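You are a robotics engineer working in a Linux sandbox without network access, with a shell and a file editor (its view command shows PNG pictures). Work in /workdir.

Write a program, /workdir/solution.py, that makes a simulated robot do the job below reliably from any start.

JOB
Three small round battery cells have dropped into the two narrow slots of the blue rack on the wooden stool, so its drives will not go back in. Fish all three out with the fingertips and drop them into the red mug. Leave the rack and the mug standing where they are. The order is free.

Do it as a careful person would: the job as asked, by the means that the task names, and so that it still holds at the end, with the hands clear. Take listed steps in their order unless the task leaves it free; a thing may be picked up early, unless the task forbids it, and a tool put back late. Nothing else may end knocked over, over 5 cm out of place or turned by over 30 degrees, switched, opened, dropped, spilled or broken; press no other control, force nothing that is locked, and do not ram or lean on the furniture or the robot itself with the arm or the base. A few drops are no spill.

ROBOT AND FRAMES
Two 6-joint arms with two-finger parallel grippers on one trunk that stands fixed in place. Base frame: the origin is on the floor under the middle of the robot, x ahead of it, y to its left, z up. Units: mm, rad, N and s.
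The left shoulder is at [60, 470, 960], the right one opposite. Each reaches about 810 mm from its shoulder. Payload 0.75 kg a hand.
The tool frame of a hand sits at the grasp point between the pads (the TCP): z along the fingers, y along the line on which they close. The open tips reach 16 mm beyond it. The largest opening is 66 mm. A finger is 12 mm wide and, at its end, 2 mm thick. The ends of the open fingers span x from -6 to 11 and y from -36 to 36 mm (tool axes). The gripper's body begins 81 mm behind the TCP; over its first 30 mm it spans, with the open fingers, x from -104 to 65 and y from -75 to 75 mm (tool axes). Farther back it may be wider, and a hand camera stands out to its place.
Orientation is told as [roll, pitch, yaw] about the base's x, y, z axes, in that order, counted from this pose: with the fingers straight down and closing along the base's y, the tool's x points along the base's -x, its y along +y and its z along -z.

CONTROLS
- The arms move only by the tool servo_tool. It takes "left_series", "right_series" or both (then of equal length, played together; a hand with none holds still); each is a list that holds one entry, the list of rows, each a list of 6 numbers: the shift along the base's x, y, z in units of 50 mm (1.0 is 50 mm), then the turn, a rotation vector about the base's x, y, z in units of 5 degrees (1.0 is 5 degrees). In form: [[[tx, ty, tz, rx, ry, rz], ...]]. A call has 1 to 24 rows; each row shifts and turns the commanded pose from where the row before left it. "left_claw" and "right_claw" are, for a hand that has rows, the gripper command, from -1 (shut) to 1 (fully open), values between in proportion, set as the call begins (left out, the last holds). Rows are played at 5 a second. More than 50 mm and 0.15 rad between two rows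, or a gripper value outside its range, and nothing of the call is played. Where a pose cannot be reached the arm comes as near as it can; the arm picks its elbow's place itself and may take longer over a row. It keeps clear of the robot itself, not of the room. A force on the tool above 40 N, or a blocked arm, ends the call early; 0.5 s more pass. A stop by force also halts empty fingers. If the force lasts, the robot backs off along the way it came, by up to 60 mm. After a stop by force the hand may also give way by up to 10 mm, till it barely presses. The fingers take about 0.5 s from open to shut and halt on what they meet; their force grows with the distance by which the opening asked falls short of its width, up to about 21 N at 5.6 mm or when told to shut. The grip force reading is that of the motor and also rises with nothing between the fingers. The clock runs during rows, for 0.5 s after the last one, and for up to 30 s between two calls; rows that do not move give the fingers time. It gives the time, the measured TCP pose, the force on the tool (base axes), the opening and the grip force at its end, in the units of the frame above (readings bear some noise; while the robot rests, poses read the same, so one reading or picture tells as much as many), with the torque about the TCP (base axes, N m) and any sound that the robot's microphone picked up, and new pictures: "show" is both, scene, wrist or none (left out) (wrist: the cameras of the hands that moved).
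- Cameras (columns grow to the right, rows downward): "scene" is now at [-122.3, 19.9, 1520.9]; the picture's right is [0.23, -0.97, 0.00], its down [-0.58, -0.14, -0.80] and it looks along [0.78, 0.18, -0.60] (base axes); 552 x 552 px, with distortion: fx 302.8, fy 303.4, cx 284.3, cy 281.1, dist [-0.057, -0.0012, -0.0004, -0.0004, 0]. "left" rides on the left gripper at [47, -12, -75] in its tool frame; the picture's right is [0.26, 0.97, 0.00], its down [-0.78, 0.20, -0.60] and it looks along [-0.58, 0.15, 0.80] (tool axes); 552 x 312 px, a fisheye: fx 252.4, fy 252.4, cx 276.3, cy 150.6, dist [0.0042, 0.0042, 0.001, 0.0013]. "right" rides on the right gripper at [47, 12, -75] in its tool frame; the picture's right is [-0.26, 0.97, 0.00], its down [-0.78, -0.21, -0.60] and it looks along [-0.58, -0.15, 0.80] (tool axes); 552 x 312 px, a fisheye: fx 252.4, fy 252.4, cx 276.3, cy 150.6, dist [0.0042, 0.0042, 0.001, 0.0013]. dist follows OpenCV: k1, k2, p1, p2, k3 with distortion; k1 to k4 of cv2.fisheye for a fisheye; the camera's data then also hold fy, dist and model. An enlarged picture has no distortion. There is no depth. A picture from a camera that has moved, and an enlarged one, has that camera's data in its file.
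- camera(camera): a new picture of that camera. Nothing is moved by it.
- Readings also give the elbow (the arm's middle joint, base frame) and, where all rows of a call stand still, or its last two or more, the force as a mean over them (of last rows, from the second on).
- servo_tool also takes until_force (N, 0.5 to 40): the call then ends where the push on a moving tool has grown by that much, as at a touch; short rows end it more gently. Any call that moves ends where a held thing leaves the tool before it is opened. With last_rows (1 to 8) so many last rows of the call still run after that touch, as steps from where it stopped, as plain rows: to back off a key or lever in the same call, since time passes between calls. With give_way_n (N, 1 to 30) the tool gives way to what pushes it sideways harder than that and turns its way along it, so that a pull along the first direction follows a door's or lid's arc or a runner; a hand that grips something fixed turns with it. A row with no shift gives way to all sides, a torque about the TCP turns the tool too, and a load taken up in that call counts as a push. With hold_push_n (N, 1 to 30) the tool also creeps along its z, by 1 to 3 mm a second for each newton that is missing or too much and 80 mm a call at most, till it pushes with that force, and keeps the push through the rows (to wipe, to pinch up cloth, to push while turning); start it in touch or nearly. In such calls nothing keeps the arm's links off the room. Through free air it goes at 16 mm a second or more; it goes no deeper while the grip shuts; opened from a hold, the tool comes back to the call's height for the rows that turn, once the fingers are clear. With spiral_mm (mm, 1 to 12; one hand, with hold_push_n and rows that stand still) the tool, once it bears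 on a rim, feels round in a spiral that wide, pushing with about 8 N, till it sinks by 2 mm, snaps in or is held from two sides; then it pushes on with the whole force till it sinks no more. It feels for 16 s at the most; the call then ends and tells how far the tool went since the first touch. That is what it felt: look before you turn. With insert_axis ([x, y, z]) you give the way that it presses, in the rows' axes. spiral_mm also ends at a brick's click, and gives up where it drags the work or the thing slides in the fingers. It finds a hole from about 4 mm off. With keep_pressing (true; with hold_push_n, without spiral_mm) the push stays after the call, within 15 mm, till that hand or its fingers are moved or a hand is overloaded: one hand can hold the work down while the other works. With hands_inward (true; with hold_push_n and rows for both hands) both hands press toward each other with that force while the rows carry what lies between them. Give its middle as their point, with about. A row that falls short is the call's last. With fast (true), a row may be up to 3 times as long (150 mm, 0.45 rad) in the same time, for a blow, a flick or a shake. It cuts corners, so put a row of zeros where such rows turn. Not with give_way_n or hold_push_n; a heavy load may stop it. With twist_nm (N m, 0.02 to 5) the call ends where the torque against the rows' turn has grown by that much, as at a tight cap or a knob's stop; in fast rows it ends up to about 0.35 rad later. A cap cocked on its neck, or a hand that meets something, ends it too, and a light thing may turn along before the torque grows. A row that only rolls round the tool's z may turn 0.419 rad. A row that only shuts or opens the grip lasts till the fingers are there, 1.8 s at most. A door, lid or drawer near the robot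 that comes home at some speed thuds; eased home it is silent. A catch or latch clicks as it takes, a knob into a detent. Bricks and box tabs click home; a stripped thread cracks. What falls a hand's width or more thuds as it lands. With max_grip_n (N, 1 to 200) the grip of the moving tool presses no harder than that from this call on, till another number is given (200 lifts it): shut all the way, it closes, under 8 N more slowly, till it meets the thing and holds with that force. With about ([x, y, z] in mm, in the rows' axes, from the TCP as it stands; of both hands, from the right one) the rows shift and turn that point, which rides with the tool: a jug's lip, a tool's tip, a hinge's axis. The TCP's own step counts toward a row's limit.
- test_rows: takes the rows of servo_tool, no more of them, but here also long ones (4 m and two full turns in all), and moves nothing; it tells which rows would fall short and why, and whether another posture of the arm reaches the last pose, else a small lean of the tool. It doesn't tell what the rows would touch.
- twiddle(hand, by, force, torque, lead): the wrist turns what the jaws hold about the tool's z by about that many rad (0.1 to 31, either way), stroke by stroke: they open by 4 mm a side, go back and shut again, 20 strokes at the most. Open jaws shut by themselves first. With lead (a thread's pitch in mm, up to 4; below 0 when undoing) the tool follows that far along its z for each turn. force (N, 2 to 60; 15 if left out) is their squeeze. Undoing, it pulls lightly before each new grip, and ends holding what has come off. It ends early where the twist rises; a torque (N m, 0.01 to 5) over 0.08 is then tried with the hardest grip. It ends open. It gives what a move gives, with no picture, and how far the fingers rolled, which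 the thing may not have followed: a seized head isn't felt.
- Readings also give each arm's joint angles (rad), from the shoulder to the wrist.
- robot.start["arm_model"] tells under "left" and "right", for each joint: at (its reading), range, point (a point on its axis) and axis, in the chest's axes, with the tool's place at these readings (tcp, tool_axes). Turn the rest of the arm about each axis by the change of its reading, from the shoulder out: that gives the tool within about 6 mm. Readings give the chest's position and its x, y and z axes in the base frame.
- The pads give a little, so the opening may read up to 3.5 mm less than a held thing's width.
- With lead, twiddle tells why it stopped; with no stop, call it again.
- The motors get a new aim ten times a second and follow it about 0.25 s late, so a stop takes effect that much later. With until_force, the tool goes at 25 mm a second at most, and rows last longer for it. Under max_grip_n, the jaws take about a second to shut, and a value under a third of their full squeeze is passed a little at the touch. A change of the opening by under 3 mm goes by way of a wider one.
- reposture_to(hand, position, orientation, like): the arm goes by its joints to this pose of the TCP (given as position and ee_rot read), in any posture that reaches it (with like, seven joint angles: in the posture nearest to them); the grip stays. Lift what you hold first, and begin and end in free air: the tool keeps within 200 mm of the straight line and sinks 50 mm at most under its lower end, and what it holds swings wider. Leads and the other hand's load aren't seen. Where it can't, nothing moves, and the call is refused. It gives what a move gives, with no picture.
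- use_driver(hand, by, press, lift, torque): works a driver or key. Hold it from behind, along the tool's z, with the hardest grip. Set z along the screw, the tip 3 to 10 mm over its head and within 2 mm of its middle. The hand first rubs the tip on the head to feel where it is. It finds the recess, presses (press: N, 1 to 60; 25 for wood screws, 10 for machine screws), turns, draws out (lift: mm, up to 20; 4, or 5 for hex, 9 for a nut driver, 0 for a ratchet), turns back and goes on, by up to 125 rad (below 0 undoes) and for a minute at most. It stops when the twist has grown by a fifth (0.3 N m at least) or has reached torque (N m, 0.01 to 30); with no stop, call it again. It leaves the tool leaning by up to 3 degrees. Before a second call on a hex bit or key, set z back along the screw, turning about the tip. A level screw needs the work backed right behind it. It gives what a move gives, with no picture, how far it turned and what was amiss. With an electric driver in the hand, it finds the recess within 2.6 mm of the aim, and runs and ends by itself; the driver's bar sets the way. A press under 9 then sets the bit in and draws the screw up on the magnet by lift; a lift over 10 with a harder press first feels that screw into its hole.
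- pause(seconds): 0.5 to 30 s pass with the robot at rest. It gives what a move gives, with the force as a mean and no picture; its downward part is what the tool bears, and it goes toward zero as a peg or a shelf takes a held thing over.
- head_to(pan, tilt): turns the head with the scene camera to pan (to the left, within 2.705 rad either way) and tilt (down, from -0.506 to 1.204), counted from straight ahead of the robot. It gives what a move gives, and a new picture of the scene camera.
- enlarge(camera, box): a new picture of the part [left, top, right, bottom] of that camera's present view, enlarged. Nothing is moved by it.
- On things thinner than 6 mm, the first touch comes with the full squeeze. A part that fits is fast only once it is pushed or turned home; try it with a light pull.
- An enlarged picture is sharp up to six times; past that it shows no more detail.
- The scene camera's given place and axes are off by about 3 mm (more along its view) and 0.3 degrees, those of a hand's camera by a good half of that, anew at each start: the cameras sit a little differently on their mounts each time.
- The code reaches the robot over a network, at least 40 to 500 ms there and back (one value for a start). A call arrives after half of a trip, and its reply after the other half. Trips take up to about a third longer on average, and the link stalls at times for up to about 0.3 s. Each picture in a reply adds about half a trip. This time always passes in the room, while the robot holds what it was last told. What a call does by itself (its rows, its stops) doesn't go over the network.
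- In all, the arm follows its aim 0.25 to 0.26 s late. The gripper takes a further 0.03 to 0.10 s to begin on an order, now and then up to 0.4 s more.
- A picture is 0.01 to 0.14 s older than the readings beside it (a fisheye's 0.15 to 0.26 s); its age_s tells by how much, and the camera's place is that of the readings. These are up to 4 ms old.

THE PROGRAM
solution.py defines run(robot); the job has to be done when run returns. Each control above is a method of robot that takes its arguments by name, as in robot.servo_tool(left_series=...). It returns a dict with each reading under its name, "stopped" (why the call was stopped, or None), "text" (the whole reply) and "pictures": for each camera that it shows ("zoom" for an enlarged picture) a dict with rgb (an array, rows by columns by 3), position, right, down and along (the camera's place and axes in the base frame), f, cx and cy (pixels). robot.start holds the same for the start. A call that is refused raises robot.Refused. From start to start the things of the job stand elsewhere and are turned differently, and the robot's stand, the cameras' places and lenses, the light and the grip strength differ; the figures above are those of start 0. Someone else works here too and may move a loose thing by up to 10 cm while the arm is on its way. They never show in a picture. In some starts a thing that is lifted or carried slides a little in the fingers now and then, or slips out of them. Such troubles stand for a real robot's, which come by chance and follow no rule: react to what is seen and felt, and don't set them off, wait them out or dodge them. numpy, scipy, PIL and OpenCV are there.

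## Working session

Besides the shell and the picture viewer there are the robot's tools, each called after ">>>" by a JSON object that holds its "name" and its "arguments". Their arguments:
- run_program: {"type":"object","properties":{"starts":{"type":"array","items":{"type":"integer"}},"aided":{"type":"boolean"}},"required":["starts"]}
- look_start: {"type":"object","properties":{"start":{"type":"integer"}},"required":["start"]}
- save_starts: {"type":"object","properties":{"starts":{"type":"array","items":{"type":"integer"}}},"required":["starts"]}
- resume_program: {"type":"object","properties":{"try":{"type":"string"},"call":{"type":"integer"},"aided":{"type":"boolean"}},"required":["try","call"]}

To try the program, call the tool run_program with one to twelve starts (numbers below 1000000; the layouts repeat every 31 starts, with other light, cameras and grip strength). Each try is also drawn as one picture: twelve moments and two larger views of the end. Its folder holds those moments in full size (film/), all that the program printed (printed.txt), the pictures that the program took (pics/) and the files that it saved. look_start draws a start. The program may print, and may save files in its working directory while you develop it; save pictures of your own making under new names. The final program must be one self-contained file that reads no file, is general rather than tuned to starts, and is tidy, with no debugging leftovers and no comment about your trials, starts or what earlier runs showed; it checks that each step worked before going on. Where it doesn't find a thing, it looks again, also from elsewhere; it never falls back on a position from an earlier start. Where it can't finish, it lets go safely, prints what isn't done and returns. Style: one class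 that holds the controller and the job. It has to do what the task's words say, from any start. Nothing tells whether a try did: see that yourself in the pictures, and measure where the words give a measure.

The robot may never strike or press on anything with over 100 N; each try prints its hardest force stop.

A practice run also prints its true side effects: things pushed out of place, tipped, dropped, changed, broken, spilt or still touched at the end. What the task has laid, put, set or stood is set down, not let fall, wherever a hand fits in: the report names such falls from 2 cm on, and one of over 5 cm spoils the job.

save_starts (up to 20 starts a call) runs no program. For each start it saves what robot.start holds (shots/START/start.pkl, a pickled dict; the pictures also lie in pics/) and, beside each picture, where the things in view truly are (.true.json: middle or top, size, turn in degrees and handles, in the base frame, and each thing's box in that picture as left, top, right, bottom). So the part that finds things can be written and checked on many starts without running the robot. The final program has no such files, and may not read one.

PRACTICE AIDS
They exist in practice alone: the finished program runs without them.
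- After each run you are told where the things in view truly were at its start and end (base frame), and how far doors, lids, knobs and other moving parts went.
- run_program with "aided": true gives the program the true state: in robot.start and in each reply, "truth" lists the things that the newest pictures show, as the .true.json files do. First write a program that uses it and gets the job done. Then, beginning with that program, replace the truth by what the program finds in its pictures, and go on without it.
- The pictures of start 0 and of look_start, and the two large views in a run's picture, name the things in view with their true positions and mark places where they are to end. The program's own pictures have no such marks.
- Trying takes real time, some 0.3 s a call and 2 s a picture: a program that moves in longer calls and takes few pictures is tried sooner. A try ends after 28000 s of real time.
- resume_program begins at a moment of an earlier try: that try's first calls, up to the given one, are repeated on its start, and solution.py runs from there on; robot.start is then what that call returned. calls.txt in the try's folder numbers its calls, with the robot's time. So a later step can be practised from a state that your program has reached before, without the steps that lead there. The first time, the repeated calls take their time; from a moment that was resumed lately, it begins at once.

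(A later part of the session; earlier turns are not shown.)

```bash
cd /workdir && sed -n 520,1100p main.py
```

```text
        goal = tips_at(leaning(azimuth, 0.2), arm.pivots[1] + 320 * heading(azimuth) + 90 * UP)
        if arm.command is None:             # a move by the joints makes the command known
            joints = self.solve(arm, goal)[0]
            read = self.forward(arm, joints)[0]
            angles = Rotation.from_matrix(read[:3, :3] @ leaning(0, 0).T).as_euler("xyz")
            self.reading = self.robot.reposture_to(hand=arm.name, position=read[:3, 3].tolist(),
                                                   orientation=angles.tolist(), like=np.insert(joints, 2, 0).tolist())
            arm.command, arm.in_step = joints, not self.reading["stopped"]
        elif not arm.parked:
            pose = self.pose(arm)
            rise = max(self.rack[2, 3] + MUG_HEIGHT + 75 - pose[2, 3], 0)
            away = rise * (UP - pose[:3, 2] * [1, 1, 0])
            self.move(arm, [shifted(pose, 0.45 * rise * UP), shifted(pose, away)], 90)
            self.move(arm, [goal], 220)
        arm.parked = True

    # --------------------------------------------------------------- looking

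    def scene_zoom(self, point, radius):
        """An enlarged head picture of what lies within radius of a point."""
        camera = self.scene
        offset = point - camera["position"]
        depth = offset @ camera["along"]
        plane = np.array([offset @ camera["right"], offset @ camera["down"]]) / depth
        plane *= 1 + camera.get("dist", [0])[0] * (plane @ plane)
        middle, half = camera["f"] * plane + [camera["cx"], camera["cy"]], camera["f"] * radius / depth
        size = np.array(camera["rgb"].shape[1::-1])
        half = int(min(half, size.min() // 2))
        middle = np.clip(middle.astype(int), half, size - half)
        box = np.r_[middle - half, middle + half].tolist()
        return make_view(self.robot.enlarge(camera="scene", box=box)["pictures"]["zoom"])

    def seat_zoom(self):
        return self.scene_zoom(self.seat.centre + 35 * UP, self.seat.radius + 25)

    def hand_zoom(self, arm):
        """An undistorted picture from a hand, placed where the hand is believed to be."""
        height, width = self.robot.start["pictures"][arm.name]["rgb"].shape[:2]
        box = [(width - height) // 2, 0, (width + height) // 2, height]
        view = make_view(self.robot.enlarge(camera=arm.name, box=box)["pictures"]["zoom"])
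        view.pose = self.pose(arm) @ arm.mount
        return view

    def mask_fingers(self, arm, view):
        for side in (-1, 1):
            view.usable[hull_mask(view, to_world(self.pose(arm), finger_points(self.gap(arm), side)), 3)] = 0

    def calibrate_camera(self, arm, view):
        """Find from the fingertips' outline how the camera sits on the hand."""
        tool, outline = self.pose(arm), finger_outline(self.gap(arm))
        seen, share, _ = fit_outline(view, lambda eye: outline, tool, [3, 3, 3, 0, 0, 0], (18, 12, 8, 4, 3))
        if share < 0.55:
            return False
        arm.mount = np.linalg.inv(seen) @ view.pose
        view.pose = tool @ arm.mount
        return True

    def locate_hand(self, arm, view):
        """Find from the rack's outline where the hand truly is."""
        for reaches in ((12, 8, 5, 4), (50, 35, 25, 15, 10, 6, 4, 4), (90, 70, 50, 35, 25, 15, 10, 6, 4, 4)):
            seen, share, count = fit_outline(view, rack_outline, self.rack, [15] * 3 + [0.05] * 3, reaches)
            if share > 0.65 and count >= 25:
                view.pose = self.rack @ np.linalg.inv(seen) @ view.pose
                self.learn_pose(arm, view.pose @ np.linalg.inv(arm.mount), [0.2] * 3 + [0.002] * 3)
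                return True
        return False

    def find_rack(self):
        """Try the blue patches of the head's picture, turning the head if none is the rack."""
        for head in (self.reading["head pan, tilt"], (0, 0.85), (0.6, 0.7), (-0.6, 0.7), (0, 0.4)):
            self.reading = self.robot.head_to(pan=head[0], tilt=head[1])
            self.scene = self.reading["pictures"]["scene"]
            whole = make_view(self.scene)
            _, _, stats, middles = cv2.connectedComponentsWithStats((whole.blue > 0.18).astype(np.uint8))
            for label in 1 + np.argsort(-stats[1:, cv2.CC_STAT_AREA])[:4]:
                ray = rays_through(whole, middles[label])
                area = 4 * RACK_HALF[0] * (RACK_HALF[1] * abs(ray[2]) + 1.2 * RACK_HALF[2] * np.hypot(*ray[:2]))
                distance = whole.f * np.sqrt(area / stats[label, cv2.CC_STAT_AREA] / (ray @ whole.pose[:3, 2]) ** 3)
                if distance < 1600 and self.fit_rack_near(whole.pose[:3, 3] + distance * ray):
                    return
        raise RuntimeError("the rack is not to be seen")

    def fit_rack_near(self, point):
        view = self.scene_zoom(point, 170)
        patches, _ = cv2.findContours((view.blue > 0.18).astype(np.uint8), cv2.RETR_EXTERNAL, cv2.CHAIN_APPROX_SIMPLE)
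        patch = cv2.moments(cv2.convexHull(max(patches, key=cv2.contourArea))) if patches else {"m00": 0}
        if patch["m00"] < 1000:
            return False
        eye = view.pose[:3, 3]
        ray = rays_through(view, np.array([patch["m10"], patch["m01"]]) / patch["m00"])
        sight = ray * np.linalg.norm(point - eye)
        corners = np.array(list(product((-1, 1), repeat=3))) * (RACK_HALF - 1)
        fits = []
        for yaw in np.radians(np.arange(-90, 90, 15)):
            rotation = turn(UP * yaw)
            shape = cv2.convexHull(project(view, eye + sight + corners @ rotation.T).astype(np.float32))
            middle = eye + sight * np.sqrt(cv2.contourArea(shape) / patch["m00"])
            fits.append(fit_outline(view, rack_outline, pose_of(rotation, middle - UP * RACK_HALF),
                                    [30, 30, 30, 0, 0, 0.15], (20, 12, 6, 4, 3)))
        pose, share, count = max(fits, key=lambda fit: fit[2])
        if share > 0.6 and count > 80:
            self.rack = pose
            return True
        return False

    def find_mug(self, view):
        """The mug's pose on the rack's table, as a head picture shows it, or None."""
        grid = np.array(list(product(range(-300, 301, 6), range(-300, 301, 6), (0,)))) + self.rack[:3, 3]
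        eye = view.pose[:3, 3] - self.rack[:3, 3]
        facing = np.arctan2(eye[1], eye[0])
        wall = [MUG_RADIUS * heading(facing + a) + z * UP for a in np.linspace(-1.1, 1.1, 5) for z in (12, 50, 88)]
        mouth = [22 * heading(a) + MUG_HEIGHT * UP for a in np.arange(6.0)]
        red = (view.red > 0.5).astype(np.float32)
        pale = ((view.red < 0.22) & (view.blue < 0.05) & (view.rgb.min(2) > 80)).astype(np.float32)
        score = (sample(red, project(view, grid[:, None] + wall)).sum(1)
                 + sample(pale, project(view, grid[:, None] + mouth)).sum(1))
        guess = pose_of(position=grid[score.argmax()])
        pose, _, count = fit_outline(view, mug_outline, guess, [15, 15, 0, 0, 0, 0], (14, 8, 5, 4), 2)
        if count < 22:
            return None
        handle = np.where(hull_mask(view, self.mug_points(pose), 2), 0, np.sign(view.red - 0.42)).astype(np.float32)
        yaws = np.radians(np.arange(0, 360, 5))
        poses = [nudged(pose, np.r_[0, 0, 0, 0, 0, yaw]) for yaw in yaws]
        pixels = project(view, np.array([to_world(trial, handle_points()) for trial in poses]))
        return poses[(sample(cv2.blur(handle, (7, 7)), pixels).sum(1) + 0.5 * np.cos(yaws - facing)).argmax()]

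    @staticmethod
    def mug_points(pose):
        ring = MUG_RADIUS * heading(np.arange(24) * np.pi / 12)
        return to_world(pose, np.vstack([ring, ring + MUG_HEIGHT * UP]))

    def off_wood(self, view):
        """How far each pixel's hue is from that of the seat right round the rack."""
        logs = np.log(view.rgb + 5)
        hue = logs[..., :2] - logs[..., 1:]
        ring = project(view, to_world(self.rack, 100 * heading(np.arange(0, 6.28, 0.03))))[None]
        bare = (sample(view.usable, ring) > 0.99) & (sample(view.blue, ring) < 0) & (sample(view.red, ring) < 0.45)
        if bare.sum() < 10:
            return None
        return np.linalg.norm(hue - np.median(sample(hue, ring)[bare], axis=0), axis=-1)

    def find_seat(self, view):
        """The stool's seat: the disc round the rack that holds most wood and least else."""
        steps = np.arange(-400, 401, 5)
        grid = np.stack([*np.meshgrid(steps, steps), np.zeros((len(steps),) * 2)], -1) + self.rack[:3, 3]
        wood = np.where(self.off_wood(view) < 0.15, 1, -3).astype(np.float32)
        wood[(view.blue > 0.1) | (view.red > 0.45) | hull_mask(view, self.mug_points(self.mug), 2)] = 0
        plan = sample(wood, project(view, grid))
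        best = -np.inf
        for cells in range(22, 50):
            disc = cv2.getStructuringElement(cv2.MORPH_ELLIPSE, (2 * cells + 1,) * 2).astype(np.float32)
            score = cv2.filter2D(plan, -1, disc, borderType=cv2.BORDER_CONSTANT)
            score[np.linalg.norm(grid - self.rack[:3, 3], axis=-1) > 5 * cells] = -np.inf
            if score.max() > best:
                best = score.max()
                self.seat = SimpleNamespace(centre=grid.reshape(-1, 3)[score.argmax()], radius=5 * cells)

    def mark_foreign(self, view, with_seat=True):
        """Mark pixels that are neither rack nor seat with 1, those that are with -1, the unsure with 0."""
        height, width = view.usable.shape
        rays = rays_through(view, np.stack(np.meshgrid(np.arange(width), np.arange(height)), -1))
        eye = view.pose[:3, 3]
        view.depth, top, slot, side = cast_on_rack(to_local(self.rack, eye), rays @ self.rack[:3, :3])
        foreign = np.zeros((height, width), np.float32)
        off_wood = self.off_wood(view) if with_seat else None
        if off_wood is not None:
            reach = np.linalg.norm(eye + view.depth[..., None] * rays - self.seat.centre, axis=-1)
            foreign = np.clip((off_wood - 0.2) / 0.06, -1, np.where(reach < self.seat.radius - 5, 1, 0))
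            foreign[cv2.dilate((view.red > 0.58).astype(np.uint8), np.ones((5, 5))) > 0] = 0
            foreign[hull_mask(view, self.mug_points(self.mug), 3)] = 0
            handle = to_world(self.mug, handle_points())
            thickness = 22 * view.f / np.linalg.norm(handle[5] - eye)
            mask = cv2.polylines(np.zeros((height, width), np.uint8), [project(view, handle).astype(np.int32)],
                                 False, 1, int(thickness))
            foreign[mask > 0] = 0
            foreign[cv2.dilate((top | slot | side).astype(np.uint8), np.ones((5, 5))) > 0] = 0
        foreign[side] = -1.0 * (view.blue[side] > 0.15)
        for part in (top, slot):
            seen = view.blue[part & (view.usable > 0) & (view.blue > 0.05)]
            if len(seen) > 50:
                foreign[part] = np.clip(2 - 4.5 * view.blue[part] / np.median(seen), -1, 1)
        view.foreign = (foreign * view.usable).astype(np.float32)

    def rate_cells(self, views, level, states, rows):
        """How well resting cells agree with the views, and how much of them is seen."""
        centres, axes = resting_cells(self.rack[2, 3] + level, states)
        support, seen = np.sum([cell_support(view, centres, axes, rows) for view in views], axis=0)
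        core = np.linspace(CELL_RADIUS - CELL_HALF, CELL_HALF - CELL_RADIUS, 5)
        room = rack_distance(to_local(self.rack, centres[:, None] + core[:, None] * axes[:, None])).min(1)
        possible = room > CELL_RADIUS - 2
        if level == RACK_TOP:
            possible &= np.all(np.abs(to_local(self.rack, centres)[:, :2]) < RACK_HALF[:2], axis=1)
            possible &= room < CELL_RADIUS + 2
        return np.where(possible, support, -np.inf), seen

    def refine_cell(self, views, level, state, freedom):
        """Climb to the state that agrees best with the views."""
        moves = np.array(list(product(*[(0, -step, step) if step else (0,) for step in freedom])))
        for scale in (1, 1, 1, 0.5, 0.5, 0.5, 0.25, 0.25, 0.12, 0.12):
            trials = state + scale * moves
            support, seen = self.rate_cells(views, level, trials, 36)
            best = support.argmax()
            state = trials[best]
        centres, axes = resting_cells(self.rack[2, 3] + level, state[None])
        return SimpleNamespace(centre=centres[0], axis=axes[0], level=level, state=state, freedom=freedom,
                               support=support[best], share=support[best] / max(seen[best], 1))

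    def find_cells(self, views):
        """Explain the foreign patches of the views by cells that stand, lie or lean."""
        attitudes = (([0], [0], (2, 2, 0, 0), 1.0),
                     ([90], range(0, 360, 15), (2, 2, 0, 0.1), 1.0),
                     ([20, 40, 60, 75], range(0, 360, 30), (2, 2, 0.1, 0.15), 0.88))
        cells = []
        while len(cells) < CELL_COUNT:
            eyes, rays = self.foreign_rays(views)
            if not len(rays):
                break
            found = []
            for level, (tilts, azimuths, freedom, weight) in product((0, SLOT_FLOOR, RACK_TOP), attitudes):
                angles = np.radians(list(product(tilts, azimuths)))
                centres, axes = resting_cells(self.rack[2, 3] + level, np.c_[0 * angles, angles])
                anchors = centres + 14 * axes
                spots = eyes + rays * ((anchors[:, None, 2] - eyes[:, 2]) / rays[:, 2])[..., None]
                states = np.c_[(spots - anchors[:, None])[..., :2].reshape(-1, 2), angles.repeat(len(rays), 0)]
                support, _ = self.rate_cells(views, level, states, 8)
                if support.max() > 40:
                    cell = self.refine_cell(views, level, states[support.argmax()], freedom)
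                    if cell.support > 120 and cell.share > 0.55:
                        found.append((weight * cell.support, cell))
            if not found:
                break
            cell = max(found, key=lambda entry: entry[0])[1]
            cells.append(cell)
            for view in views:
                covered = hull_mask(view, cell_points(cell.centre, cell.axis), 3)
                view.foreign[covered] = np.minimum(view.foreign[covered], 0)
        return cells

    @staticmethod
    def foreign_rays(views):
        """Origins and directions of rays through the middles of the foreign patches."""
        eyes, rays = [], []
        for view in views:
            inside = cv2.distanceTransform((view.foreign > 0).astype(np.uint8), cv2.DIST_L2, 3)
            ridge = (inside * view.depth / view.f > 2) & (inside > cv2.dilate(inside, np.ones((5, 5))) - 1.2)
            pixels = np.argwhere(ridge)[:, ::-1]
            pixels = pixels[::1 + len(pixels) // 100]
            rays.append(rays_through(view, pixels))
            eyes.append(np.tile(view.pose[:3, 3], (len(pixels), 1)))
        return np.vstack(eyes), np.vstack(rays)

    def rack_in_place(self, view):
        """Refit the rack in a head picture; False if it is hidden or has been moved."""
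        seen, _, count = fit_outline(view, rack_outline, self.rack, [10, 10, 0, 0, 0, 0.1], (15, 8, 4, 3))
        step = step_between(self.rack, seen)
        if count < 70 or np.linalg.norm(step[:3]) > 4 or abs(step[5]) > 0.03:
            return False
        self.rack = seen
        return True

    def survey(self):
        """With the hands parked, find rack, mug and seat afresh; gives the head's view of them."""
        for _ in range(3):
            seat = self.seat
            if seat is None:
                self.find_rack()
                for arm in self.arms:
                    self.forget_bias(arm)
            view = self.seat_zoom() if seat else self.scene_zoom(self.rack[:3, 3], 300)
            mug = self.find_mug(view) if seat is None or self.rack_in_place(view) else None
            if mug is not None:
                self.mug = mug
                if seat:
                    return view
                self.find_seat(view)
                return self.seat_zoom()
            self.seat = None
        raise RuntimeError("the mug is not to be seen")

    def look_over_rack(self, arm):
        """Bring a hand above the rack, and measure its camera and its true place there."""
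        top = to_world(self.rack, RACK_TOP * UP)
        azimuth = self.azimuth(arm, top)
        for height, swing in ((125, 0), (150, 0.25), (105, -0.25)):
            poses = (tips_at(leaning(azimuth + swing, 0.2), top + height * UP - back * heading(azimuth))
                     for back in range(50, 300, 15))
            goal = next((pose for pose in poses if self.spare_reach(arm, pose[:3, 3], pose[:3, 2]) > 10), None)
            if goal is None:
                continue
            self.move(arm, [goal], 200, None if self.holding(arm) else FULL_GAP)
            view = self.hand_zoom(arm)
            arm.calibrated = arm.calibrated or self.calibrate_camera(arm, view)
            self.mask_fingers(arm, view)
            if arm.calibrated and self.locate_hand(arm, view):
                return view
        raise RuntimeError(f"the {arm.name} hand's camera does not make out the rack")

    # -------------------------------------------------------------- planning

    def clearance(self, points, cells):
        """Distance of points from the seat, the rack, the mug and the given cells."""
        distances = [points[..., 2] - self.rack[2, 3] + 3, rack_distance(to_local(self.rack, points)),
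                     mug_distance(to_local(self.mug, points)) - 2]
        return np.min(distances + [cell_distance(cell, points) for cell in cells], axis=0)

    def trial_grasps(self, arm, cell):
        """Ways to pinch a cell by its sides: tool axes, fingertip places, holds and their merits."""
        azimuth = self.azimuth(arm, cell.centre)
        lean, swing, along, depth = np.array(list(product(
            np.radians(np.arange(4, 62, 4)), np.radians(np.arange(-75, 76, 5)),
            (-18, -14, -9, -4, 0, 4, 9, 12, 15, 18, 21), (3, 5, 7, 10, 15, 20)))).T
        fingers = heading(azimuth + swing) * np.sin(lean)[:, None] - np.outer(np.cos(lean), UP)
        closing = unit(np.cross(fingers, cell.axis))
        sideways = closing @ heading(azimuth + np.pi / 2)
        closing[sideways < 0] *= -1
        rotations = np.stack([np.cross(closing, fingers), closing, fingers], -1)
        tips = cell.centre + np.outer(along, cell.axis) + depth[:, None] * fingers
        spare = self.spare_reach(arm, tips - rotations @ TIP, fingers)
        # How far the cell could slide toward the tips before it leaves the pads.
        cosine = fingers @ cell.axis
        overlap = depth + np.abs(cosine) * np.minimum(CELL_HALF + along * np.sign(cosine), 6 / np.sqrt(1.001 - cosine ** 2))
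        merits = (0.3 * np.minimum(overlap, 7) + 0.22 * np.minimum(overlap, 21) - 0.1 * np.maximum(7 - depth, 0)
                  - 0.12 * np.abs(along) * np.hypot(*cell.axis[:2]) - 0.1 * np.maximum(16 - spare, 0)
                  - 2 * lean - np.arccos(np.minimum(np.abs(sideways), 1)) - 3 * np.abs(closing[:, 2]))
        keep = (spare > 4) & ((depth <= 10) | (np.abs(cosine) < 0.7)) & (self.clearance(tips, []) > 3)
        return rotations[keep], tips[keep], np.c_[along, depth][keep], merits[keep]

    def plan_grasp(self, arm, cell):
        """The best grasp of a cell from which this arm also gets it into the mug, or None."""
        rotations, tips, holds, merits = self.trial_grasps(arm, cell)

        def room_for(points, cells):
            placed = tips[:, None] + (points - TIP) @ rotations.transpose(0, 2, 1)
            return self.clearance(placed, cells).min(1)

        corners = [finger_point(22, side, back, across, 1) for side, back, across in product((-1, 1), (0, 9, 18), (0, 1))]
        rough = room_for(np.array(corners), self.cells)
        keep = np.argsort(-merits - np.minimum(rough, 4) - 3 * np.minimum(rough, 0))[:1500]
        rotations, tips, holds, merits = rotations[keep], tips[keep], holds[keep], merits[keep]
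        gaps = (20, 22, 25, 28, 34)
        rooms = np.minimum([room_for(hand_points(gap), self.cells) for gap in gaps], room_for(hand_points(12), []))
        scores = np.where(rooms > 0.5, merits + np.minimum(rooms, 4) + 0.15 * rooms, -np.inf)
        best, tried = None, set()
        for index in np.argsort(-scores, axis=None)[:600]:
            g, k = np.unravel_index(index, scores.shape)
            if scores[g, k] <= (best.score if best else -np.inf):
                break
            pose = tips_at(rotations[k], tips[k])
            if tuple(holds[k]) in tried or not self.reaches(arm, pose):
                continue
            tried.add(tuple(holds[k]))
            release = self.plan_release(arm, held_points(pose, cell))
            if release and (best is None or scores[g, k] - release.risk > best.score):
                best = SimpleNamespace(arm=arm, cell=cell, pose=pose, gap=gaps[g], room=rooms[g, k],
                                       score=scores[g, k] - release.risk)
        return best

    def plan_release(self, arm, held):
        """A low pose that puts the held cell (points, tool frame) into the mug's mouth, or None."""
        mouth = to_world(self.mug, MUG_HEIGHT * UP)
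        azimuth = self.azimuth(arm, mouth)
        shorts, heights = np.array(list(product(range(0, 21, 2), range(-38, 12, 2)))).T
        options = []
        for lean in np.radians(np.arange(16, 71, 2)):
            rotation = leaning(azimuth, lean)
            cell = held @ rotation.T
            places = (mouth - np.r_[cell.mean(0)[:2], cell[:, 2].min()]
                      - np.outer(shorts, heading(azimuth)) + np.outer(heights, UP))
            rooms = MUG_RADIUS - MUG_WALL - np.linalg.norm((places[:, None] + cell - mouth)[..., :2], axis=-1).max(1)
            fit = np.flatnonzero((rooms > 3) & (self.spare_reach(arm, places, rotation[:, 2]) > 0))
            hand = places[fit, None] + hand_points(24) @ rotation.T
            for k in fit[self.clearance(hand, self.cells).min(1) > 5]:
                merit = min(rooms[k], 12) - 0.3 * shorts[k] - 0.1 * places[k, 2] - 3 * lean
                options.append(SimpleNamespace(pose=pose_of(rotation, places[k]), merit=merit, room=rooms[k],
                                               risk=0.6 * max(8 - rooms[k], 0) + 0.08 * max(heights[k] + 15, 0)))
        options.sort(key=lambda option: -option.merit)
        return next((option for option in options if self.reaches(arm, option.pose)), None)

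    def next_grasp(self):
        """Look for the cells that are not yet in the mug; gives the best grasp of one, or None."""
        for index, arm in enumerate(self.arms):
            views = [self.survey(), self.look_over_rack(arm)]
            self.mark_foreign(views[0])
            self.mark_foreign(views[1], with_seat=False)
            self.cells = self.find_cells(views)
            self.delivered = min(self.delivered, CELL_COUNT - len(self.cells))
            grasps = [self.plan_grasp(either, cell) for either in self.arms[index:] for cell in self.cells]
            best = max(filter(None, grasps), key=lambda grasp: grasp.score, default=None)
            if best and best.arm is arm:
                return best
            self.park(arm)
            if self.delivered == CELL_COUNT:
                break
        return None

    # ------------------------------------------------------------------- job

    def holding(self, arm):
        return 7 < self.gap(arm) < 18

    def pinch(self, grasp):
        """Close in on a cell by looks of the hand's camera, and shut the fingers on it."""
        arm, cell, goal = grasp.arm, grasp.cell, grasp.pose
        fingers = goal[:3, 2]
        free = (cell_points(cell.centre, cell.axis)[:, 2].max() + 7 - to_world(goal, TIP)[2]) / -fingers[2]
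        self.move(arm, [shifted(goal, -(free + 45) * fingers), shifted(goal, -(free + 15) * fingers)], 120, grasp.gap)
        for back in (free, free / 3, 0):
            view = self.hand_zoom(arm)
            self.mask_fingers(arm, view)
            if not self.locate_hand(arm, view) and cell.level > 0:
                raise RuntimeError("the rack is not where it was seen")
            self.mark_foreign(view, with_seat=cell.level == 0)
            seen = self.refine_cell([view], cell.level, cell.state, (1.5, 1.5, 0, 0))
            if seen.share < 0.5:
                raise RuntimeError("the cell is not where it was seen")
            goal, cell = shifted(goal, seen.centre - cell.centre), seen
            self.settle(arm, shifted(goal, -back * fingers), (4, min(grasp.room, 2.5), 6 if back else 3.5), 40)
        self.grip(arm, 0)
        arm.held, arm.taken_at = held_points(self.pose(arm), cell), np.linalg.inv(self.rack) @ self.pose(arm)
        if not self.holding(arm):
            raise RuntimeError("the fingers did not close on the cell")
        self.cells = [other for other in self.cells if other is not grasp.cell]

    def raised(self, arm, pose, level):
        """The pose, raised until the held cell hangs that high above the seat."""
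        return shifted(pose, max(self.rack[2, 3] + level - to_world(pose, arm.held)[:, 2].min(), 0) * UP)

    def lift(self, arm):
        pose = self.pose(arm)
        self.move(arm, [self.raised(arm, shifted(pose, 15 * UP), RACK_TOP + 6)], 70)
        self.move(arm, [self.raised(arm, pose, MUG_HEIGHT + 12)], 120)
        if not self.holding(arm):
            raise RuntimeError("the cell slipped out while it was lifted")
        view = self.seat_zoom()
        if not self.rack_in_place(view):
            raise RuntimeError("the rack is not seen in its place")
        mug = self.find_mug(view)
        if mug is not None and np.linalg.norm(mug[:3, 3] - self.mug[:3, 3]) > 8:
            raise RuntimeError("the mug is not seen in its place")
        view = self.hand_zoom(arm)
        self.mask_fingers(arm, view)
        self.locate_hand(arm, view)

    def put_back(self, arm):
        """Set the held cell down where it was taken."""
        pose = self.rack @ arm.taken_at
        self.move(arm, [self.raised(arm, pose, MUG_HEIGHT + 12), self.raised(arm, pose, RACK_TOP + 15)], 120)
        self.move(arm, [pose], 40)
        self.grip(arm, RELEASE_GAP)

    def deliver(self, arm, mug_confirmed):
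        """Take the held cell to the mug, aim by the hand's camera and let go inside the mouth."""
        release = self.plan_release(arm, arm.held)
        if release is None:
            self.put_back(arm)
            raise RuntimeError(f"the mug is out of the {arm.name} arm's reach")
        self.move(arm, [self.raised(arm, release.pose, MUG_HEIGHT + 12)], 150)
        self.move(arm, [release.pose], 70)
        view = self.hand_zoom(arm)
        self.mask_fingers(arm, view)
        view.usable[hull_mask(view, to_world(self.pose(arm), arm.held), 5)] = 0
        seen, share, count = fit_outline(view, mug_outline, self.mug, [10, 10, 3, 0, 0, 0], (40, 25, 14, 8, 5), 2.5)
        if share > 0.5 and count >= 10:
            release.pose = shifted(release.pose, (seen[:3, 3] - self.mug[:3, 3]) * [1, 1, 0])
        elif not mug_confirmed:
            raise RuntimeError("the mug is not where it was seen")
        if np.linalg.norm((self.pose(arm) - release.pose)[:2, 3]) > max(release.room - 3, 4):
            self.settle(arm, release.pose, (5, 4, 5), 60)
        if not self.holding(arm):
            raise RuntimeError("the cell slipped out on the way to the mug")
        self.grip(arm, RELEASE_GAP)
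        self.delivered += 1

    def run(self):
        for _ in range(MOST_ROUNDS):
            try:
                for arm in self.arms:
                    self.park(arm)
                arm = next(filter(self.holding, self.arms), None)
                if arm is None:
                    grasp = self.next_grasp()
                    if grasp is None:
                        break
                    arm = grasp.arm
                    self.pinch(grasp)
                    self.lift(arm)
                    self.deliver(arm, False)
                else:
                    before = self.mug[:3, 3]
                    self.survey()
                    self.look_over_rack(arm)
                    self.deliver(arm, np.linalg.norm(self.mug[:3, 3] - before) < 3)
            except (RuntimeError, self.robot.Refused) as trouble:
                print(f"Trying again: {trouble}.")
        if self.delivered < CELL_COUNT:
            print(f"Not done: only {self.delivered} of {CELL_COUNT} cells are known to be in the mug.")


def run(robot):
    CellJob(robot).run()
```

```bash
cd /workdir && cat hook.py slip.py ed.py t6.py; ls; ls runs | tail -20
```

```text
# ---- development hook
import pickle as _pk, time as _tm, traceback as _tb
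np.set_printoptions(precision=1, suppress=True, linewidth=220)
_LOG=[];_J=[None]
import builtins as _b
_O=[];_S=[]
def _q(*a): _O.append(' '.join(map(str,a)))
def print(*a): _p('PRINT',*a);_S.append(' '.join(map(str,a)))
def _p(*a):
    j=_J[0];_q('[%5.1f #%d]'%(j.reading.get('time',0) if j else 0,len(_LOG)-1),*a)
_T=[]
def _truth(T):
    new=[]
    for t in T:
        c=np.array(t['centre'],float)
        if not any(n==t['name'] and np.linalg.norm(c-d)<2.5 for n,d in _T):
            _T.append((t['name'],c));new.append('%s %s yaw %s tilt %s'%(t['name'].split()[-1],c,t.get('yaw'),t.get('tilt')))
    if new: _p('TRUTH',' | '.join(new))
def _call(r,n,k): return getattr(r,n)(**k)
class _Spy:
    def __init__(s,r): s._r=r;s.start=r.start;s.Refused=r.Refused;_LOG.append(('start',{},r.start))
    def __getattr__(s,n):
        def f(**k):
            try: o=_call(s._r,n,k)
            except s.Refused as e:
                _p('REFUSED',n,e);raise
            _LOG.append((n,k,o))
            ex=[l for l in o['text'].split('\n') if not l.startswith(('time','left_','right_','chest','head pan','right joints','left joints','stops so','stopped in')) and 'times;' not in l]
            if o['stopped'] or ex: _p('!!',n,o['stopped'],ex)
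            if o.get('truth') and o.get('pictures'): _truth(o['truth'])
            return o
        return f
def _wrap(name,show):
    f=getattr(CellJob,name,None)
    if f is None: return
    def g(self,*a,**k):
        t=_tm.process_time();r=f(self,*a,**k);t=_tm.process_time()-t
        try: m=show(self,r,*a,**k)
        except Exception as e: m='hook error %r'%e
        if m is not None: _p(name,m,'(%.1fs)'%t if t>.5 else '')
        return r
    setattr(CellJob,name,g)
def _cell(s,c): return '%s ax%s lv%d sup%.0f sh%.2f'%(to_local(s.rack,c.centre),np.round(c.axis@s.rack[:3,:3],2).tolist(),c.level,c.support,c.share)
def _lean(p): return np.degrees(np.arccos(-p[2,2]))
def _mv(s,r,arm,goals,*a,**k):
    g=goals[-1];p=s.pose(arm)
    return '%s tips %s lean %.0f err %s q %s F %.0f gap %.1f'%(arm.name[0],to_local(s.rack,to_world(p,TIP)) if s.rack is not None else '',_lean(p),to_local(g,to_world(p,TIP))-TIP,np.round(s.joints(arm),2).tolist(),np.linalg.norm(s.reading[arm.name+'_force']),s.gap(arm))
_wrap('move',_mv)
_wrap('grip',lambda s,r,arm,g,*a,**k:'%s gap %.1f force %.1f'%(g,s.gap(arm),s.reading[arm.name+'_grasp_force']))
_wrap('find_cells',lambda s,r,v,*a:' | '.join(_cell(s,c) for c in r))
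_wrap('refine_cell',lambda s,r,v,l,st,fr:_cell(s,r) if fr[0]<2 else None)
_wrap('find_mug',lambda s,r,v,*a:'none' if r is None else '%s yaw %.0f box-middle %s rel %s'%(r[:3,3],np.degrees(np.arctan2(r[1,0],r[0,0])),to_world(r,np.array([19.,0,0])),to_local(s.rack,r[:3,3])))
_wrap('find_seat',lambda s,r,v:'%s r %d'%(to_local(s.rack,s.seat.centre),s.seat.radius))
_wrap('survey',lambda s,r:'rack %s yaw %.1f'%(s.rack[:3,3],np.degrees(np.arctan2(s.rack[1,0],s.rack[0,0]))))
_wrap('calibrate_camera',lambda s,r,arm,v:'%s %s share %.2f'%(r,arm.mount[:3,3],_F[0][1]))
_wrap('locate_hand',lambda s,r,arm,v,*a,**k:'%s share %.2f n %d tips %s bias %s %s'%(r,_F[0][1],_F[0][2],to_local(s.rack,to_world(s.pose(arm),TIP)),np.round(arm.bias[:6]*1e3),arm.bias[6:]))
_wrap('plan_grasp',lambda s,r,arm,c,*a:arm.name+' none' if r is None else '%s tips %s lean %.0f z %s y %s gap %d room %.1f score %.1f'%(arm.name,to_local(s.rack,to_world(r.pose,TIP)),_lean(r.pose),np.round(r.pose[:3,2]@s.rack[:3,:3],2).tolist(),np.round(r.pose[:3,1]@s.rack[:3,:3],2).tolist(),r.gap,r.room,r.score))
_wrap('plan_release',lambda s,r,arm,h:None if r is None else None if h is not arm.held else '%s tips-mug %s cell-mug %s lean %.0f risk %.1f'%(arm.name,to_world(r.pose,TIP)-s.mug[:3,3],to_world(r.pose,h.mean(0))-s.mug[:3,3],_lean(r.pose),r.risk))
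_F=[None];_fo=fit_outline
def fit_outline(*a,**k):
    _F[0]=r=_fo(*a,**k)
    if a[1] is mug_outline and a[3][2]: _p('wrist mug fit',r[0][:3,3]-a[2][:3,3],'share %.2f n %d'%r[1:])
    return r
def run(robot):
    _LOG.clear();_T.clear();_O.clear();_S.clear();_J[0]=None
    try:
        _J[0]=CellJob(_Spy(robot));_J[0].run()
    except Exception:
        print(_tb.format_exc())
    finally:
        _pk.dump(_LOG,open('log.pkl','wb'))
        open('log.txt','w').write('\n'.join(_O)+'\n')
        _b.print('\n'.join(_S)[-700:],'delivered',_J[0].delivered)

# ---- practice: let go of the cell on the way
_SL=dict(left=3,at=None,rng=None,flip=0)
def _call(r,n,k):
    j=_J[0]
    if _SL['rng'] is None or len(_LOG)<2: _SL.update(rng=np.random.default_rng(int(abs(r.start['right_position'][0])*1000+r.start['pictures']['scene']['rgb'].sum())+_SEED),left=3,at=None,flip=0)
    if n!='servo_tool': return getattr(r,n)(**k)
    h='right' if 'right_series' in k else 'left';rows=k[h+'_series'][0]
    if h+'_claw' in k:
        _SL['at']=None
        if k[h+'_claw']==-1:
            _SL['flip']^=1
            if _SL['flip'] and _SL['left']: _SL['left']-=1;_SL['at']=_SL['rng'].uniform(*_RANGE)
    elif _SL['at'] is not None:
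        p0=np.array(j.reading[h+'_position']);d=np.linalg.norm(np.cumsum(np.array(rows)[:,:3],0),axis=1)*50
        if d[-1]>_SL['at']:
            i=int(np.argmax(d>_SL['at']))
            r.servo_tool(**{h+'_series':[rows[:i+1]]})
            o=r.servo_tool(**{h+'_series':[[[0]*6]],h+'_claw':-.45})
            _p('SLIP at',to_local(j.rack,np.array(o[h+'_position'])))
            o=r.servo_tool(**{h+'_series':[[[0]*6]],h+'_claw':-1});o['stopped']='slip';_SL['at']=None
            return o
        _SL['at']-=d[-1]
    return getattr(r,n)(**k)
class Ed:
    def __init__(s,f='main.py'): s.f=f;s.s=open(f).read()
    def cut(s,a,b,new):
        i=s.s.index(a);j=s.s.index(b,i);s.s=s.s[:i]+new+s.s[j:]
    def rep(s,a,b,n=1):
        assert s.s.count(a)==n,(s.s.count(a),a)
        s.s=s.s.replace(a,b)
    def save(s): open(s.f,'w').write(s.s)
import re,glob,sys,numpy as np
num=lambda s:np.array([float(x) for x in s.split()])
for f in sorted(sum((glob.glob(a+'/log.txt') for a in sys.argv[1:]),[])):
    out=[];g=None
    for l in open(f):
        m=re.search(r'move \w tips \[([^\]]*)\]',l)
        if m: tips=num(m[1])
        if 'grip 0' in l: g=tips;stage=0
        m=re.search(r'tips-mug \[([^\]]*)\] cell-mug \[([^\]]*)\] lean (\d+)',l)
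        if m: off=num(m[2])[2]-num(m[1])[2];stage=1
        if 'grip 22' in l: g=None
        C=re.findall(r'cell \[([^\]]*)\] yaw (\S+) tilt (\d+)',l)
        if C and g is not None:
            c=max(C,key=lambda c:num(c[0])[2]);z=num(c[0])[2]-739;t=int(c[2])
            if z<62: continue
            if stage==0:
                stand=t<45;out.append('| %s d%.0f %.0f'%('S' if stand else 'L',(55 if stand else 52)-g[2],(30.5 if stand else 52)+tips[2]-g[2]-z))
            else: out.append('%.0f'%(tips[2]+off+stand*6*np.cos(np.radians(t))-z))
    print(f[5:-8].ljust(12),' '.join(out))
an1.py
an10.py
an2.py
an3.py
an4.py
an5.py
an6.py
an7.py
an8.py
an9.py
ed.py
hook.py
kin.py
lib0.py
main.py
main_v1.py
main_v2.py
main_v3.py
main_v4.py
mont.py
pics
reach.py
runs
shots
slip.py
solution.py
start0
t1.py
t2.py
t3.py
t4.py
t5.py
t6.py
tr.py
v0.py
012_start13
012_start14
012_start15
012_start16
012_start17
012_start18
012_start19
012_start20
013_start11
013_start13
013_start21
013_start22
013_start24
013_start25
013_start26
013_start27
013_start28
013_start29
013_start31
013_start32
```

```bash
cd /workdir && cat main.py hook.py > solution.py
```

```text
(no output)
```

>>> {"name": "run_program", "arguments": {"starts": [33,34,35,37,40,54], "aided": true}}

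```text
start 33: the program ran to its end; ended at 99 s after 73 calls; force stops 0; side effects: none; picture: runs/014_start33/film.png
truly, at the start (base frame, mm): rechargeable cell middle [566.0, -113.0, 769.0], turned -45.0 degrees; mug middle [621.0, -1.0, 786.0], turned 11.0 degrees; rechargeable cell middle [523.0, -71.0, 769.0], turned -45.0 degrees; rechargeable cell middle [544.0, -92.0, 791.0], turned -45.0 degrees; disk rack middle [523.0, -113.0, 761.0], turned -45.0 degrees
truly, at the end (base frame, mm): mug middle [621.0, -1.0, 786.0], turned 11.0 degrees; disk rack middle [523.0, -113.0, 761.0], turned -45.0 degrees
 delivered 3

start 34: the program ran to its end; ended at 115 s after 73 calls; force stops 0; side effects: none; picture: runs/014_start34/film.png
truly, at the start (base frame, mm): rechargeable cell middle [530.0, -148.0, 769.0], turned -45.0 degrees; mug middle [560.0, -42.0, 786.0], turned 125.0 degrees; rechargeable cell middle [488.0, -106.0, 769.0], turned -45.0 degrees; rechargeable cell middle [509.0, -127.0, 791.0], turned -45.0 degrees; disk rack middle [488.0, -148.0, 761.0], turned -45.0 degrees
truly, at the end (base frame, mm): mug middle [560.0, -42.0, 786.0], turned 125.0 degrees; rechargeable cell middle [586.0, -49.0, 771.0], turned -49.0 degrees; disk rack middle [488.0, -148.0, 761.0], turned -45.0 degrees
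 delivered 3

start 35: the program ran to its end; ended at 134 s after 73 calls; force stops 0; side effects: none; picture: runs/014_start35/film.png
truly, at the start (base frame, mm): rechargeable cell middle [530.0, -7.0, 769.0], turned -45.0 degrees; mug middle [603.0, 96.0, 786.0], turned 61.0 degrees; rechargeable cell middle [488.0, 35.0, 769.0], turned -45.0 degrees; rechargeable cell middle [509.0, 14.0, 791.0], turned -45.0 degrees; disk rack middle [488.0, -7.0, 761.0], turned -45.0 degrees
truly, at the end (base frame, mm): mug middle [603.0, 96.0, 786.0], turned 61.0 degrees; rechargeable cell middle [593.0, 76.0, 758.0], turned -41.0 degrees; disk rack middle [488.0, -7.0, 761.0], turned -45.0 degrees
 delivered 3

start 37: the program ran to its end; ended at 112 s after 73 calls; force stops 0; side effects: none; picture: runs/014_start37/film.png
truly, at the start (base frame, mm): rechargeable cell middle [566.0, -42.0, 769.0], turned -45.0 degrees; mug middle [617.0, 88.0, 786.0], turned 126.0 degrees; rechargeable cell middle [523.0, 0.0, 769.0], turned -45.0 degrees; rechargeable cell middle [544.0, -22.0, 791.0], turned -45.0 degrees; disk rack middle [523.0, -42.0, 761.0], turned -45.0 degrees
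truly, at the end (base frame, mm): mug middle [617.0, 88.0, 786.0], turned 126.0 degrees; disk rack middle [523.0, -42.0, 761.0], turned -45.0 degrees
 delivered 3

start 40: the program ran to its end; ended at 120 s after 73 calls; force stops 0; side effects: none; picture: runs/014_start40/film.png
truly, at the start (base frame, mm): rechargeable cell middle [530.0, -78.0, 769.0], turned -45.0 degrees; mug middle [565.0, 31.0, 786.0], turned 119.0 degrees; rechargeable cell middle [488.0, -35.0, 769.0], turned -45.0 degrees; rechargeable cell middle [509.0, -57.0, 791.0], turned -45.0 degrees; disk rack middle [488.0, -78.0, 761.0], turned -45.0 degrees
truly, at the end (base frame, mm): mug middle [565.0, 31.0, 786.0], turned 119.0 degrees; rechargeable cell middle [594.0, 32.0, 770.0], turned -74.0 degrees; disk rack middle [488.0, -78.0, 761.0], turned -45.0 degrees
 delivered 3

start 54: the program ran to its end; ended at 143 s after 86 calls; force stops 0; side effects: none; picture: runs/014_start54/film.png
truly, at the start (base frame, mm): rechargeable cell middle [530.0, -7.0, 769.0], turned -45.0 degrees; mug middle [599.0, 79.0, 786.0], turned -141.0 degrees; rechargeable cell middle [488.0, 35.0, 769.0], turned -45.0 degrees; rechargeable cell middle [509.0, 14.0, 791.0], turned -45.0 degrees; disk rack middle [488.0, -7.0, 761.0], turned -45.0 degrees
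truly, at the end (base frame, mm): rechargeable cell middle [612.0, 97.0, 753.0], turned -47.0 degrees; mug middle [604.0, 75.0, 786.0], turned -134.0 degrees; rechargeable cell middle [626.0, 83.0, 753.0], turned -48.0 degrees; rechargeable cell middle [627.0, 93.0, 767.0], turned 30.0 degrees; disk rack middle [488.0, -7.0, 761.0], turned -45.0 degrees
Trying again: the mug is not where it was seen. delivered 3
```

```bash
cd /workdir && python3 t6.py 'runs/014_*'; cut -c1-230 runs/014_start54/log.txt | tail -75
```

```text
014_start33  | S d16 0 1 | L d14 0 1 | S d22 0 1
014_start34  | S d16 -0 1 | L d13 -2 2 | S d21 -1
014_start35  | L d13 -0 1 | S d18 -1 1 | S d18 -1 2
014_start37  | S d16 1 1 | S d17 -0 | L d8 -1 2
014_start40  | S d17 0 2 | L d14 0 0 | S d23 0 0
014_start54  | S d15 -1 1 | S d17 -1 | L d18 -1 2 -7 -4 -0
[ 63.8 #38] move r tips [-28.2  34.1  91.1] lean 32 err [ 2.3 -1.8  2.9] q [0.89, 0.93, 0.89, -0.21, 0.86, 0.4] F 10 gap 12.7 
[ 65.3 #39] move r tips [-30.1  35.  149.2] lean 32 err [0.8 0.2 1.4] q [0.9, 0.88, 0.8, -0.19, 0.99, 0.35] F 11 gap 12.7 
[ 65.3 #40] TRUTH cell [488.  37. 882.] yaw -45.0 tilt 0
[ 65.3 #40] find_mug none 
[ 65.3 #41] locate_hand True share 0.92 n 44 tips [-30.2  35.6 149.5] bias [  8. -29.  42. -23. -72.  35.] [-12.    0.5   1.3] 
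[ 65.3 #41] plan_release right tips-mug [ -4.   -3.9 105.4] cell-mug [-1.4 -1.4 91.3] lean 70 risk 0.0 
[ 68.6 #42] move r tips [ 20.  150.7 145.5] lean 70 err [ 3.6 -0.5  1.4] q [0.77, 1.12, 0.71, 0.04, 0.16, -0.06] F 33 gap 12.7 
[ 70.3 #43] move r tips [ 19.4 150.7 104.8] lean 70 err [0.6 0.1 0.2] q [0.77, 1.19, 0.7, 0.04, 0.09, -0.07] F 31 gap 12.7 
[ 70.3 #44] wrist mug fit [ 2.7 -0.1  2. ] share 0.93 n 28
[ 73.5 #45] grip 22.0 gap 21.7 force 0.1 
[ 75.8 #46] move r tips [ 18.7  95.4 162.6] lean 66 err [-0.3  0.5  0.8] q [0.77, 0.85, 1.13, 0.02, 0.07, -0.05] F 28 gap 21.7 
[ 78.9 #47] move r tips [  43.5 -305.5  315.4] lean 13 err [-2.4  0.5 -9.5] q [0.69, -0.23, 1.77, 0.03, 1.42, -0.06] F 15 gap 21.7 
[ 78.9 #48] TRUTH cell [620.  78. 753.] yaw 121.0 tilt 90
[ 78.9 #48] find_mug [609.5  85.6 744.3] yaw -140 box-middle [594.9  73.4 744.3] rel [ 19.7 156.3   0. ] 
[ 78.9 #48] survey rack [485.3 -11.2 744.3] yaw -44.9 
[ 82.1 #49] move r tips [  1.8 -48.7 172.5] lean 12 err [-1.7 -0.8 -2.2] q [0.8, 0.75, 0.86, 0.02, 1.38, -0.03] F 31 gap 65.7 
[ 82.1 #50] locate_hand True share 0.90 n 135 tips [  2.1 -48.9 173.7] bias [  8. -30.  39. -23. -71.  32.] [-12.2  -0.2   0.9] 
[ 82.1 #50] find_cells [ 0.1 30.1 52. ] ax[-0.0, -1.0, 0.0] lv45 sup1233 sh1.00 
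[ 82.1 #50] plan_grasp right none (0.9s)
[ 82.1 #50] plan_grasp left tips [ 7.4 26.5 33.7] lean 24 z [0.37, -0.18, -0.91] y [0.93, -0.0, 0.37] gap 20 room 4.0 score 7.6 (0.8s)
[ 86.0 #51] move r tips [  1.3 -48.1 173.7] lean 12 err [-0.8  0.8  0.1] q [0.8, 0.76, 0.86, 0.02, 1.38, -0.03] F 17 gap 65.7 
[ 88.5 #52] move r tips [  44.3 -306.1  315.2] lean 13 err [-1.8 -0.3 -9.4] q [0.69, -0.23, 1.77, 0.02, 1.42, -0.06] F 16 gap 65.7 
[ 88.5 #53] find_mug [609.5  85.6 744.3] yaw -140 box-middle [594.9  73.4 744.3] rel [ 19.7 156.3   0. ] 
[ 88.5 #53] survey rack [485.2 -11.2 744.3] yaw -44.9 
[ 91.4 #54] move l tips [-51.    3.9 168.9] lean 11 err [1.3 0.6 0.9] q [0.85, 0.77, 0.84, -0.0, 1.34, 0.0] F 23 gap 66.0 
[ 91.4 #55] calibrate_camera True [ 44.3 -11.3 -72.6] share 0.80 
[ 91.4 #55] locate_hand True share 0.96 n 142 tips [-49.1  -7.5 176.3] bias [ 14. -12.   1.   6. -32.  -3.] [-4.3  2.2 -1. ] 
[ 91.4 #55] find_cells [ 0.  29.8 52. ] ax[-0.0, -1.0, 0.0] lv45 sup1333 sh1.00 (0.5s)
[ 91.4 #55] plan_grasp left tips [ 7.6 24.4 34.3] lean 28 z [0.38, -0.27, -0.88] y [0.92, -0.0, 0.4] gap 20 room 4.1 score 7.0 (0.8s)
[ 98.6 #56] move l tips [-12.9  39.4  78.6] lean 28 err [ 1.  -1.3 -0.4] q [0.67, 0.89, 1.0, 0.39, 0.96, -1.92] F 24 gap 20.1 
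[ 98.6 #57] locate_hand True share 0.92 n 81 tips [-12.7  41.1  78.3] bias [ 10. -11.  -1.   5. -33.  -6.] [-5.   1.8 -0.9] 
[ 98.6 #57] refine_cell [ 0.2 29.4 52. ] ax[-0.0, -1.0, 0.0] lv45 sup607 sh0.97 
[100.5 #58] move l tips [-5.8 33.2 64.9] lean 28 err [-0.3 -0.3  1. ] q [0.68, 0.93, 0.97, 0.4, 0.95, -1.91] F 25 gap 20.1 
[100.5 #59] locate_hand True share 0.88 n 69 tips [-5.9 33.6 64.9] bias [ 10. -12.   2.   5. -33.  -5.] [-4.4  1.7 -0.5] 
[100.5 #59] refine_cell [ 0.3 29.3 52. ] ax[-0.0, -1.0, 0.0] lv45 sup593 sh0.96 
[102.4 #60] move l tips [ 3.2 27.4 44.4] lean 28 err [ 0.4 -0.3  0.2] q [0.69, 1.0, 0.9, 0.4, 0.94, -1.91] F 26 gap 20.1 
[102.4 #61] locate_hand True share 0.81 n 54 tips [ 3.  27.2 44.3] bias [ 10. -11.   2.   4. -34.  -5.] [-4.7  1.7 -0.4] 
[102.4 #61] refine_cell [ 0.  29.3 52. ] ax[-0.0, -1.0, 0.0] lv45 sup542 sh0.96 
[104.1 #62] move l tips [ 7.  23.9 33.5] lean 28 err [ 0.2 -0.9  0.5] q [0.7, 1.04, 0.86, 0.39, 0.94, -1.9] F 27 gap 20.1 
[105.6 #63] grip 0 gap 9.6 force 32.9 
[107.2 #64] move l tips [ 9.8 24.5 49. ] lean 28 err [0.6 1.  0.2] q [0.7, 1.02, 0.85, 0.38, 0.95, -1.87] F 8 gap 9.6 
[108.5 #65] move l tips [ 9.3 23.1 95.2] lean 28 err [-0.8  0.4  0.7] q [0.7, 0.96, 0.82, 0.36, 1.05, -1.84] F 10 gap 9.6 
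[108.5 #66] TRUTH cell [510.  12. 854.] yaw -45.0 tilt 90
[108.5 #66] find_mug none 
[108.5 #67] locate_hand True share 0.82 n 56 tips [ 9.7 23.6 96. ] bias [ 10. -12.   0.   4. -35.  -5.] [-4.7  2.  -0.5] 
[108.5 #67] plan_release left tips-mug [ 8.3 -5.8 79.6] cell-mug [ 0.   0.  97.8] lean 30 risk 0.4 
[113.9 #68] move l tips [ 31.1 151.6 103.4] lean 30 err [-1.2 -6.5 -1.3] q [0.61, 0.99, 0.73, 0.0, 0.94, 0.0] F 32 gap 9.6 
[115.4 #69] move l tips [ 37.3 149.1 100.3] lean 32 err [-15.7 -10.1 -14.9] q [0.61, 1.0, 0.74, 0.01, 0.89, 0.01] F 16 gap 9.6 
[115.4 #70] TRUTH cell [616. 102. 759.] yaw -46.0 tilt 76 | mug [610.  86. 797.] yaw -137.0 tilt 14 | cell [623.  87. 760.] yaw -66.0 tilt 76 | cell [607.  79. 856.] yaw 53.0 tilt 98
[115.4 #70] wrist mug fit [-6.3  0.5  0.6] share 0.18 n 2
[115.4 #70] PRINT Trying again: the mug is not where it was seen.
[118.3 #71] move l tips [  4.5 154.8 150.4] lean 31 err [ 4.5 10.6  3. ] q [0.6, 0.79, 0.96, -0.01, 0.89, 0.01] F 20 gap 9.6 
[121.2 #72] move l tips [-325.9   66.   309.4] lean 13 err [ 3.1  5.4 -4.5] q [0.69, -0.27, 1.85, -0.01, 1.38, -0.01] F 14 gap 9.3 
[121.2 #73] TRUTH cell [613.  98. 753.] yaw -45.0 tilt 90 | mug [604.  75. 786.] yaw -134.0 tilt 0 | cell [626.  83. 753.] yaw -49.0 tilt 90 | cell [ 298.  268. 1074.] yaw 52.0 tilt 78
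[121.2 #73] find_mug [612.8  83.7 744.3] yaw -130 box-middle [600.6  69.1 744.3] rel [ 23.4 157.2   0. ] 
[121.2 #73] survey rack [485.3 -11.2 744.3] yaw -44.9 
[124.3 #74] move l tips [-69.1   8.7 163.7] lean 11 err [5.6 4.6 5.3] q [0.83, 0.72, 0.95, -0.01, 1.33, 0.01] F 9 gap 9.3 
[124.3 #75] TRUTH cell [441.  48. 925.] yaw 45.0 tilt 76
[124.3 #75] locate_hand True share 0.77 n 81 tips [-69.5   5.6 163.5] bias [  8.  -9.  -3.   6. -31.  -9.] [-7.7 -0.6  0. ] 
[124.3 #75] plan_release left tips-mug [ 8.3 -5.7 79.6] cell-mug [ 0.   0.  97.8] lean 30 risk 0.4 
[127.3 #76] move l tips [ 30.8 160.1  95.9] lean 30 err [4.9 1.5 3.8] q [0.59, 1.02, 0.7, -0.01, 0.94, 0.01] F 31 gap 9.3 
[128.6 #77] move l tips [ 32.2 160.5  76.5] lean 30 err [2.3 1.7 2.3] q [0.59, 1.05, 0.7, -0.01, 0.92, 0.01] F 26 gap 9.3 
[128.6 #78] TRUTH cell [614.  92. 834.] yaw 54.0 tilt 95
[128.6 #78] wrist mug fit [ 1.3 -2.4  2.7] share 0.75 n 30
[130.8 #79] grip 22.0 gap 22.3 force 0.1 
[133.1 #80] move l tips [ -6.4 154.7 155.4] lean 30 err [ 0.2  1.7 -0.4] q [0.59, 0.77, 0.98, -0.01, 0.92, 0.01] F 31 gap 22.3 
[135.8 #81] move l tips [-324.    62.3  314.2] lean 13 err [ 0.6  1.4 -8.9] q [0.69, -0.27, 1.84, -0.01, 1.38, -0.01] F 14 gap 22.3 
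[135.8 #82] TRUTH cell [627.  93. 767.] yaw 30.0 tilt 90
[135.8 #82] find_mug [612.8  83.7 744.3] yaw -130 box-middle [600.5  69.1 744.3] rel [ 23.4 157.2   0. ] 
[135.8 #82] survey rack [485.3 -11.2 744.3] yaw -44.9 
[138.6 #83] move r tips [  1.9 -49.9 171.2] lean 12 err [-0.3 -0.8 -1.2] q [0.8, 0.75, 0.88, 0.03, 1.37, -0.03] F 31 gap 65.7 
[138.6 #84] locate_hand True share 0.93 n 140 tips [  1.8 -50.  171. ] bias [  8. -29.  38. -22. -71.  31.] [-12.1  -0.4   0.8] 
[138.6 #84] find_cells  
[140.5 #85] move r tips [  1.5 -49.2 170.5] lean 12 err [-0.7  0.3  0.6] q [0.8, 0.75, 0.87, 0.03, 1.37, -0.03] F 28 gap 65.7 
[143.0 #86] move r tips [  43.6 -307.1  314.8] lean 13 err [-0.7  0.3 -9.3] q [0.69, -0.23, 1.78, 0.02, 1.43, -0.06] F 16 gap 65.7 
```

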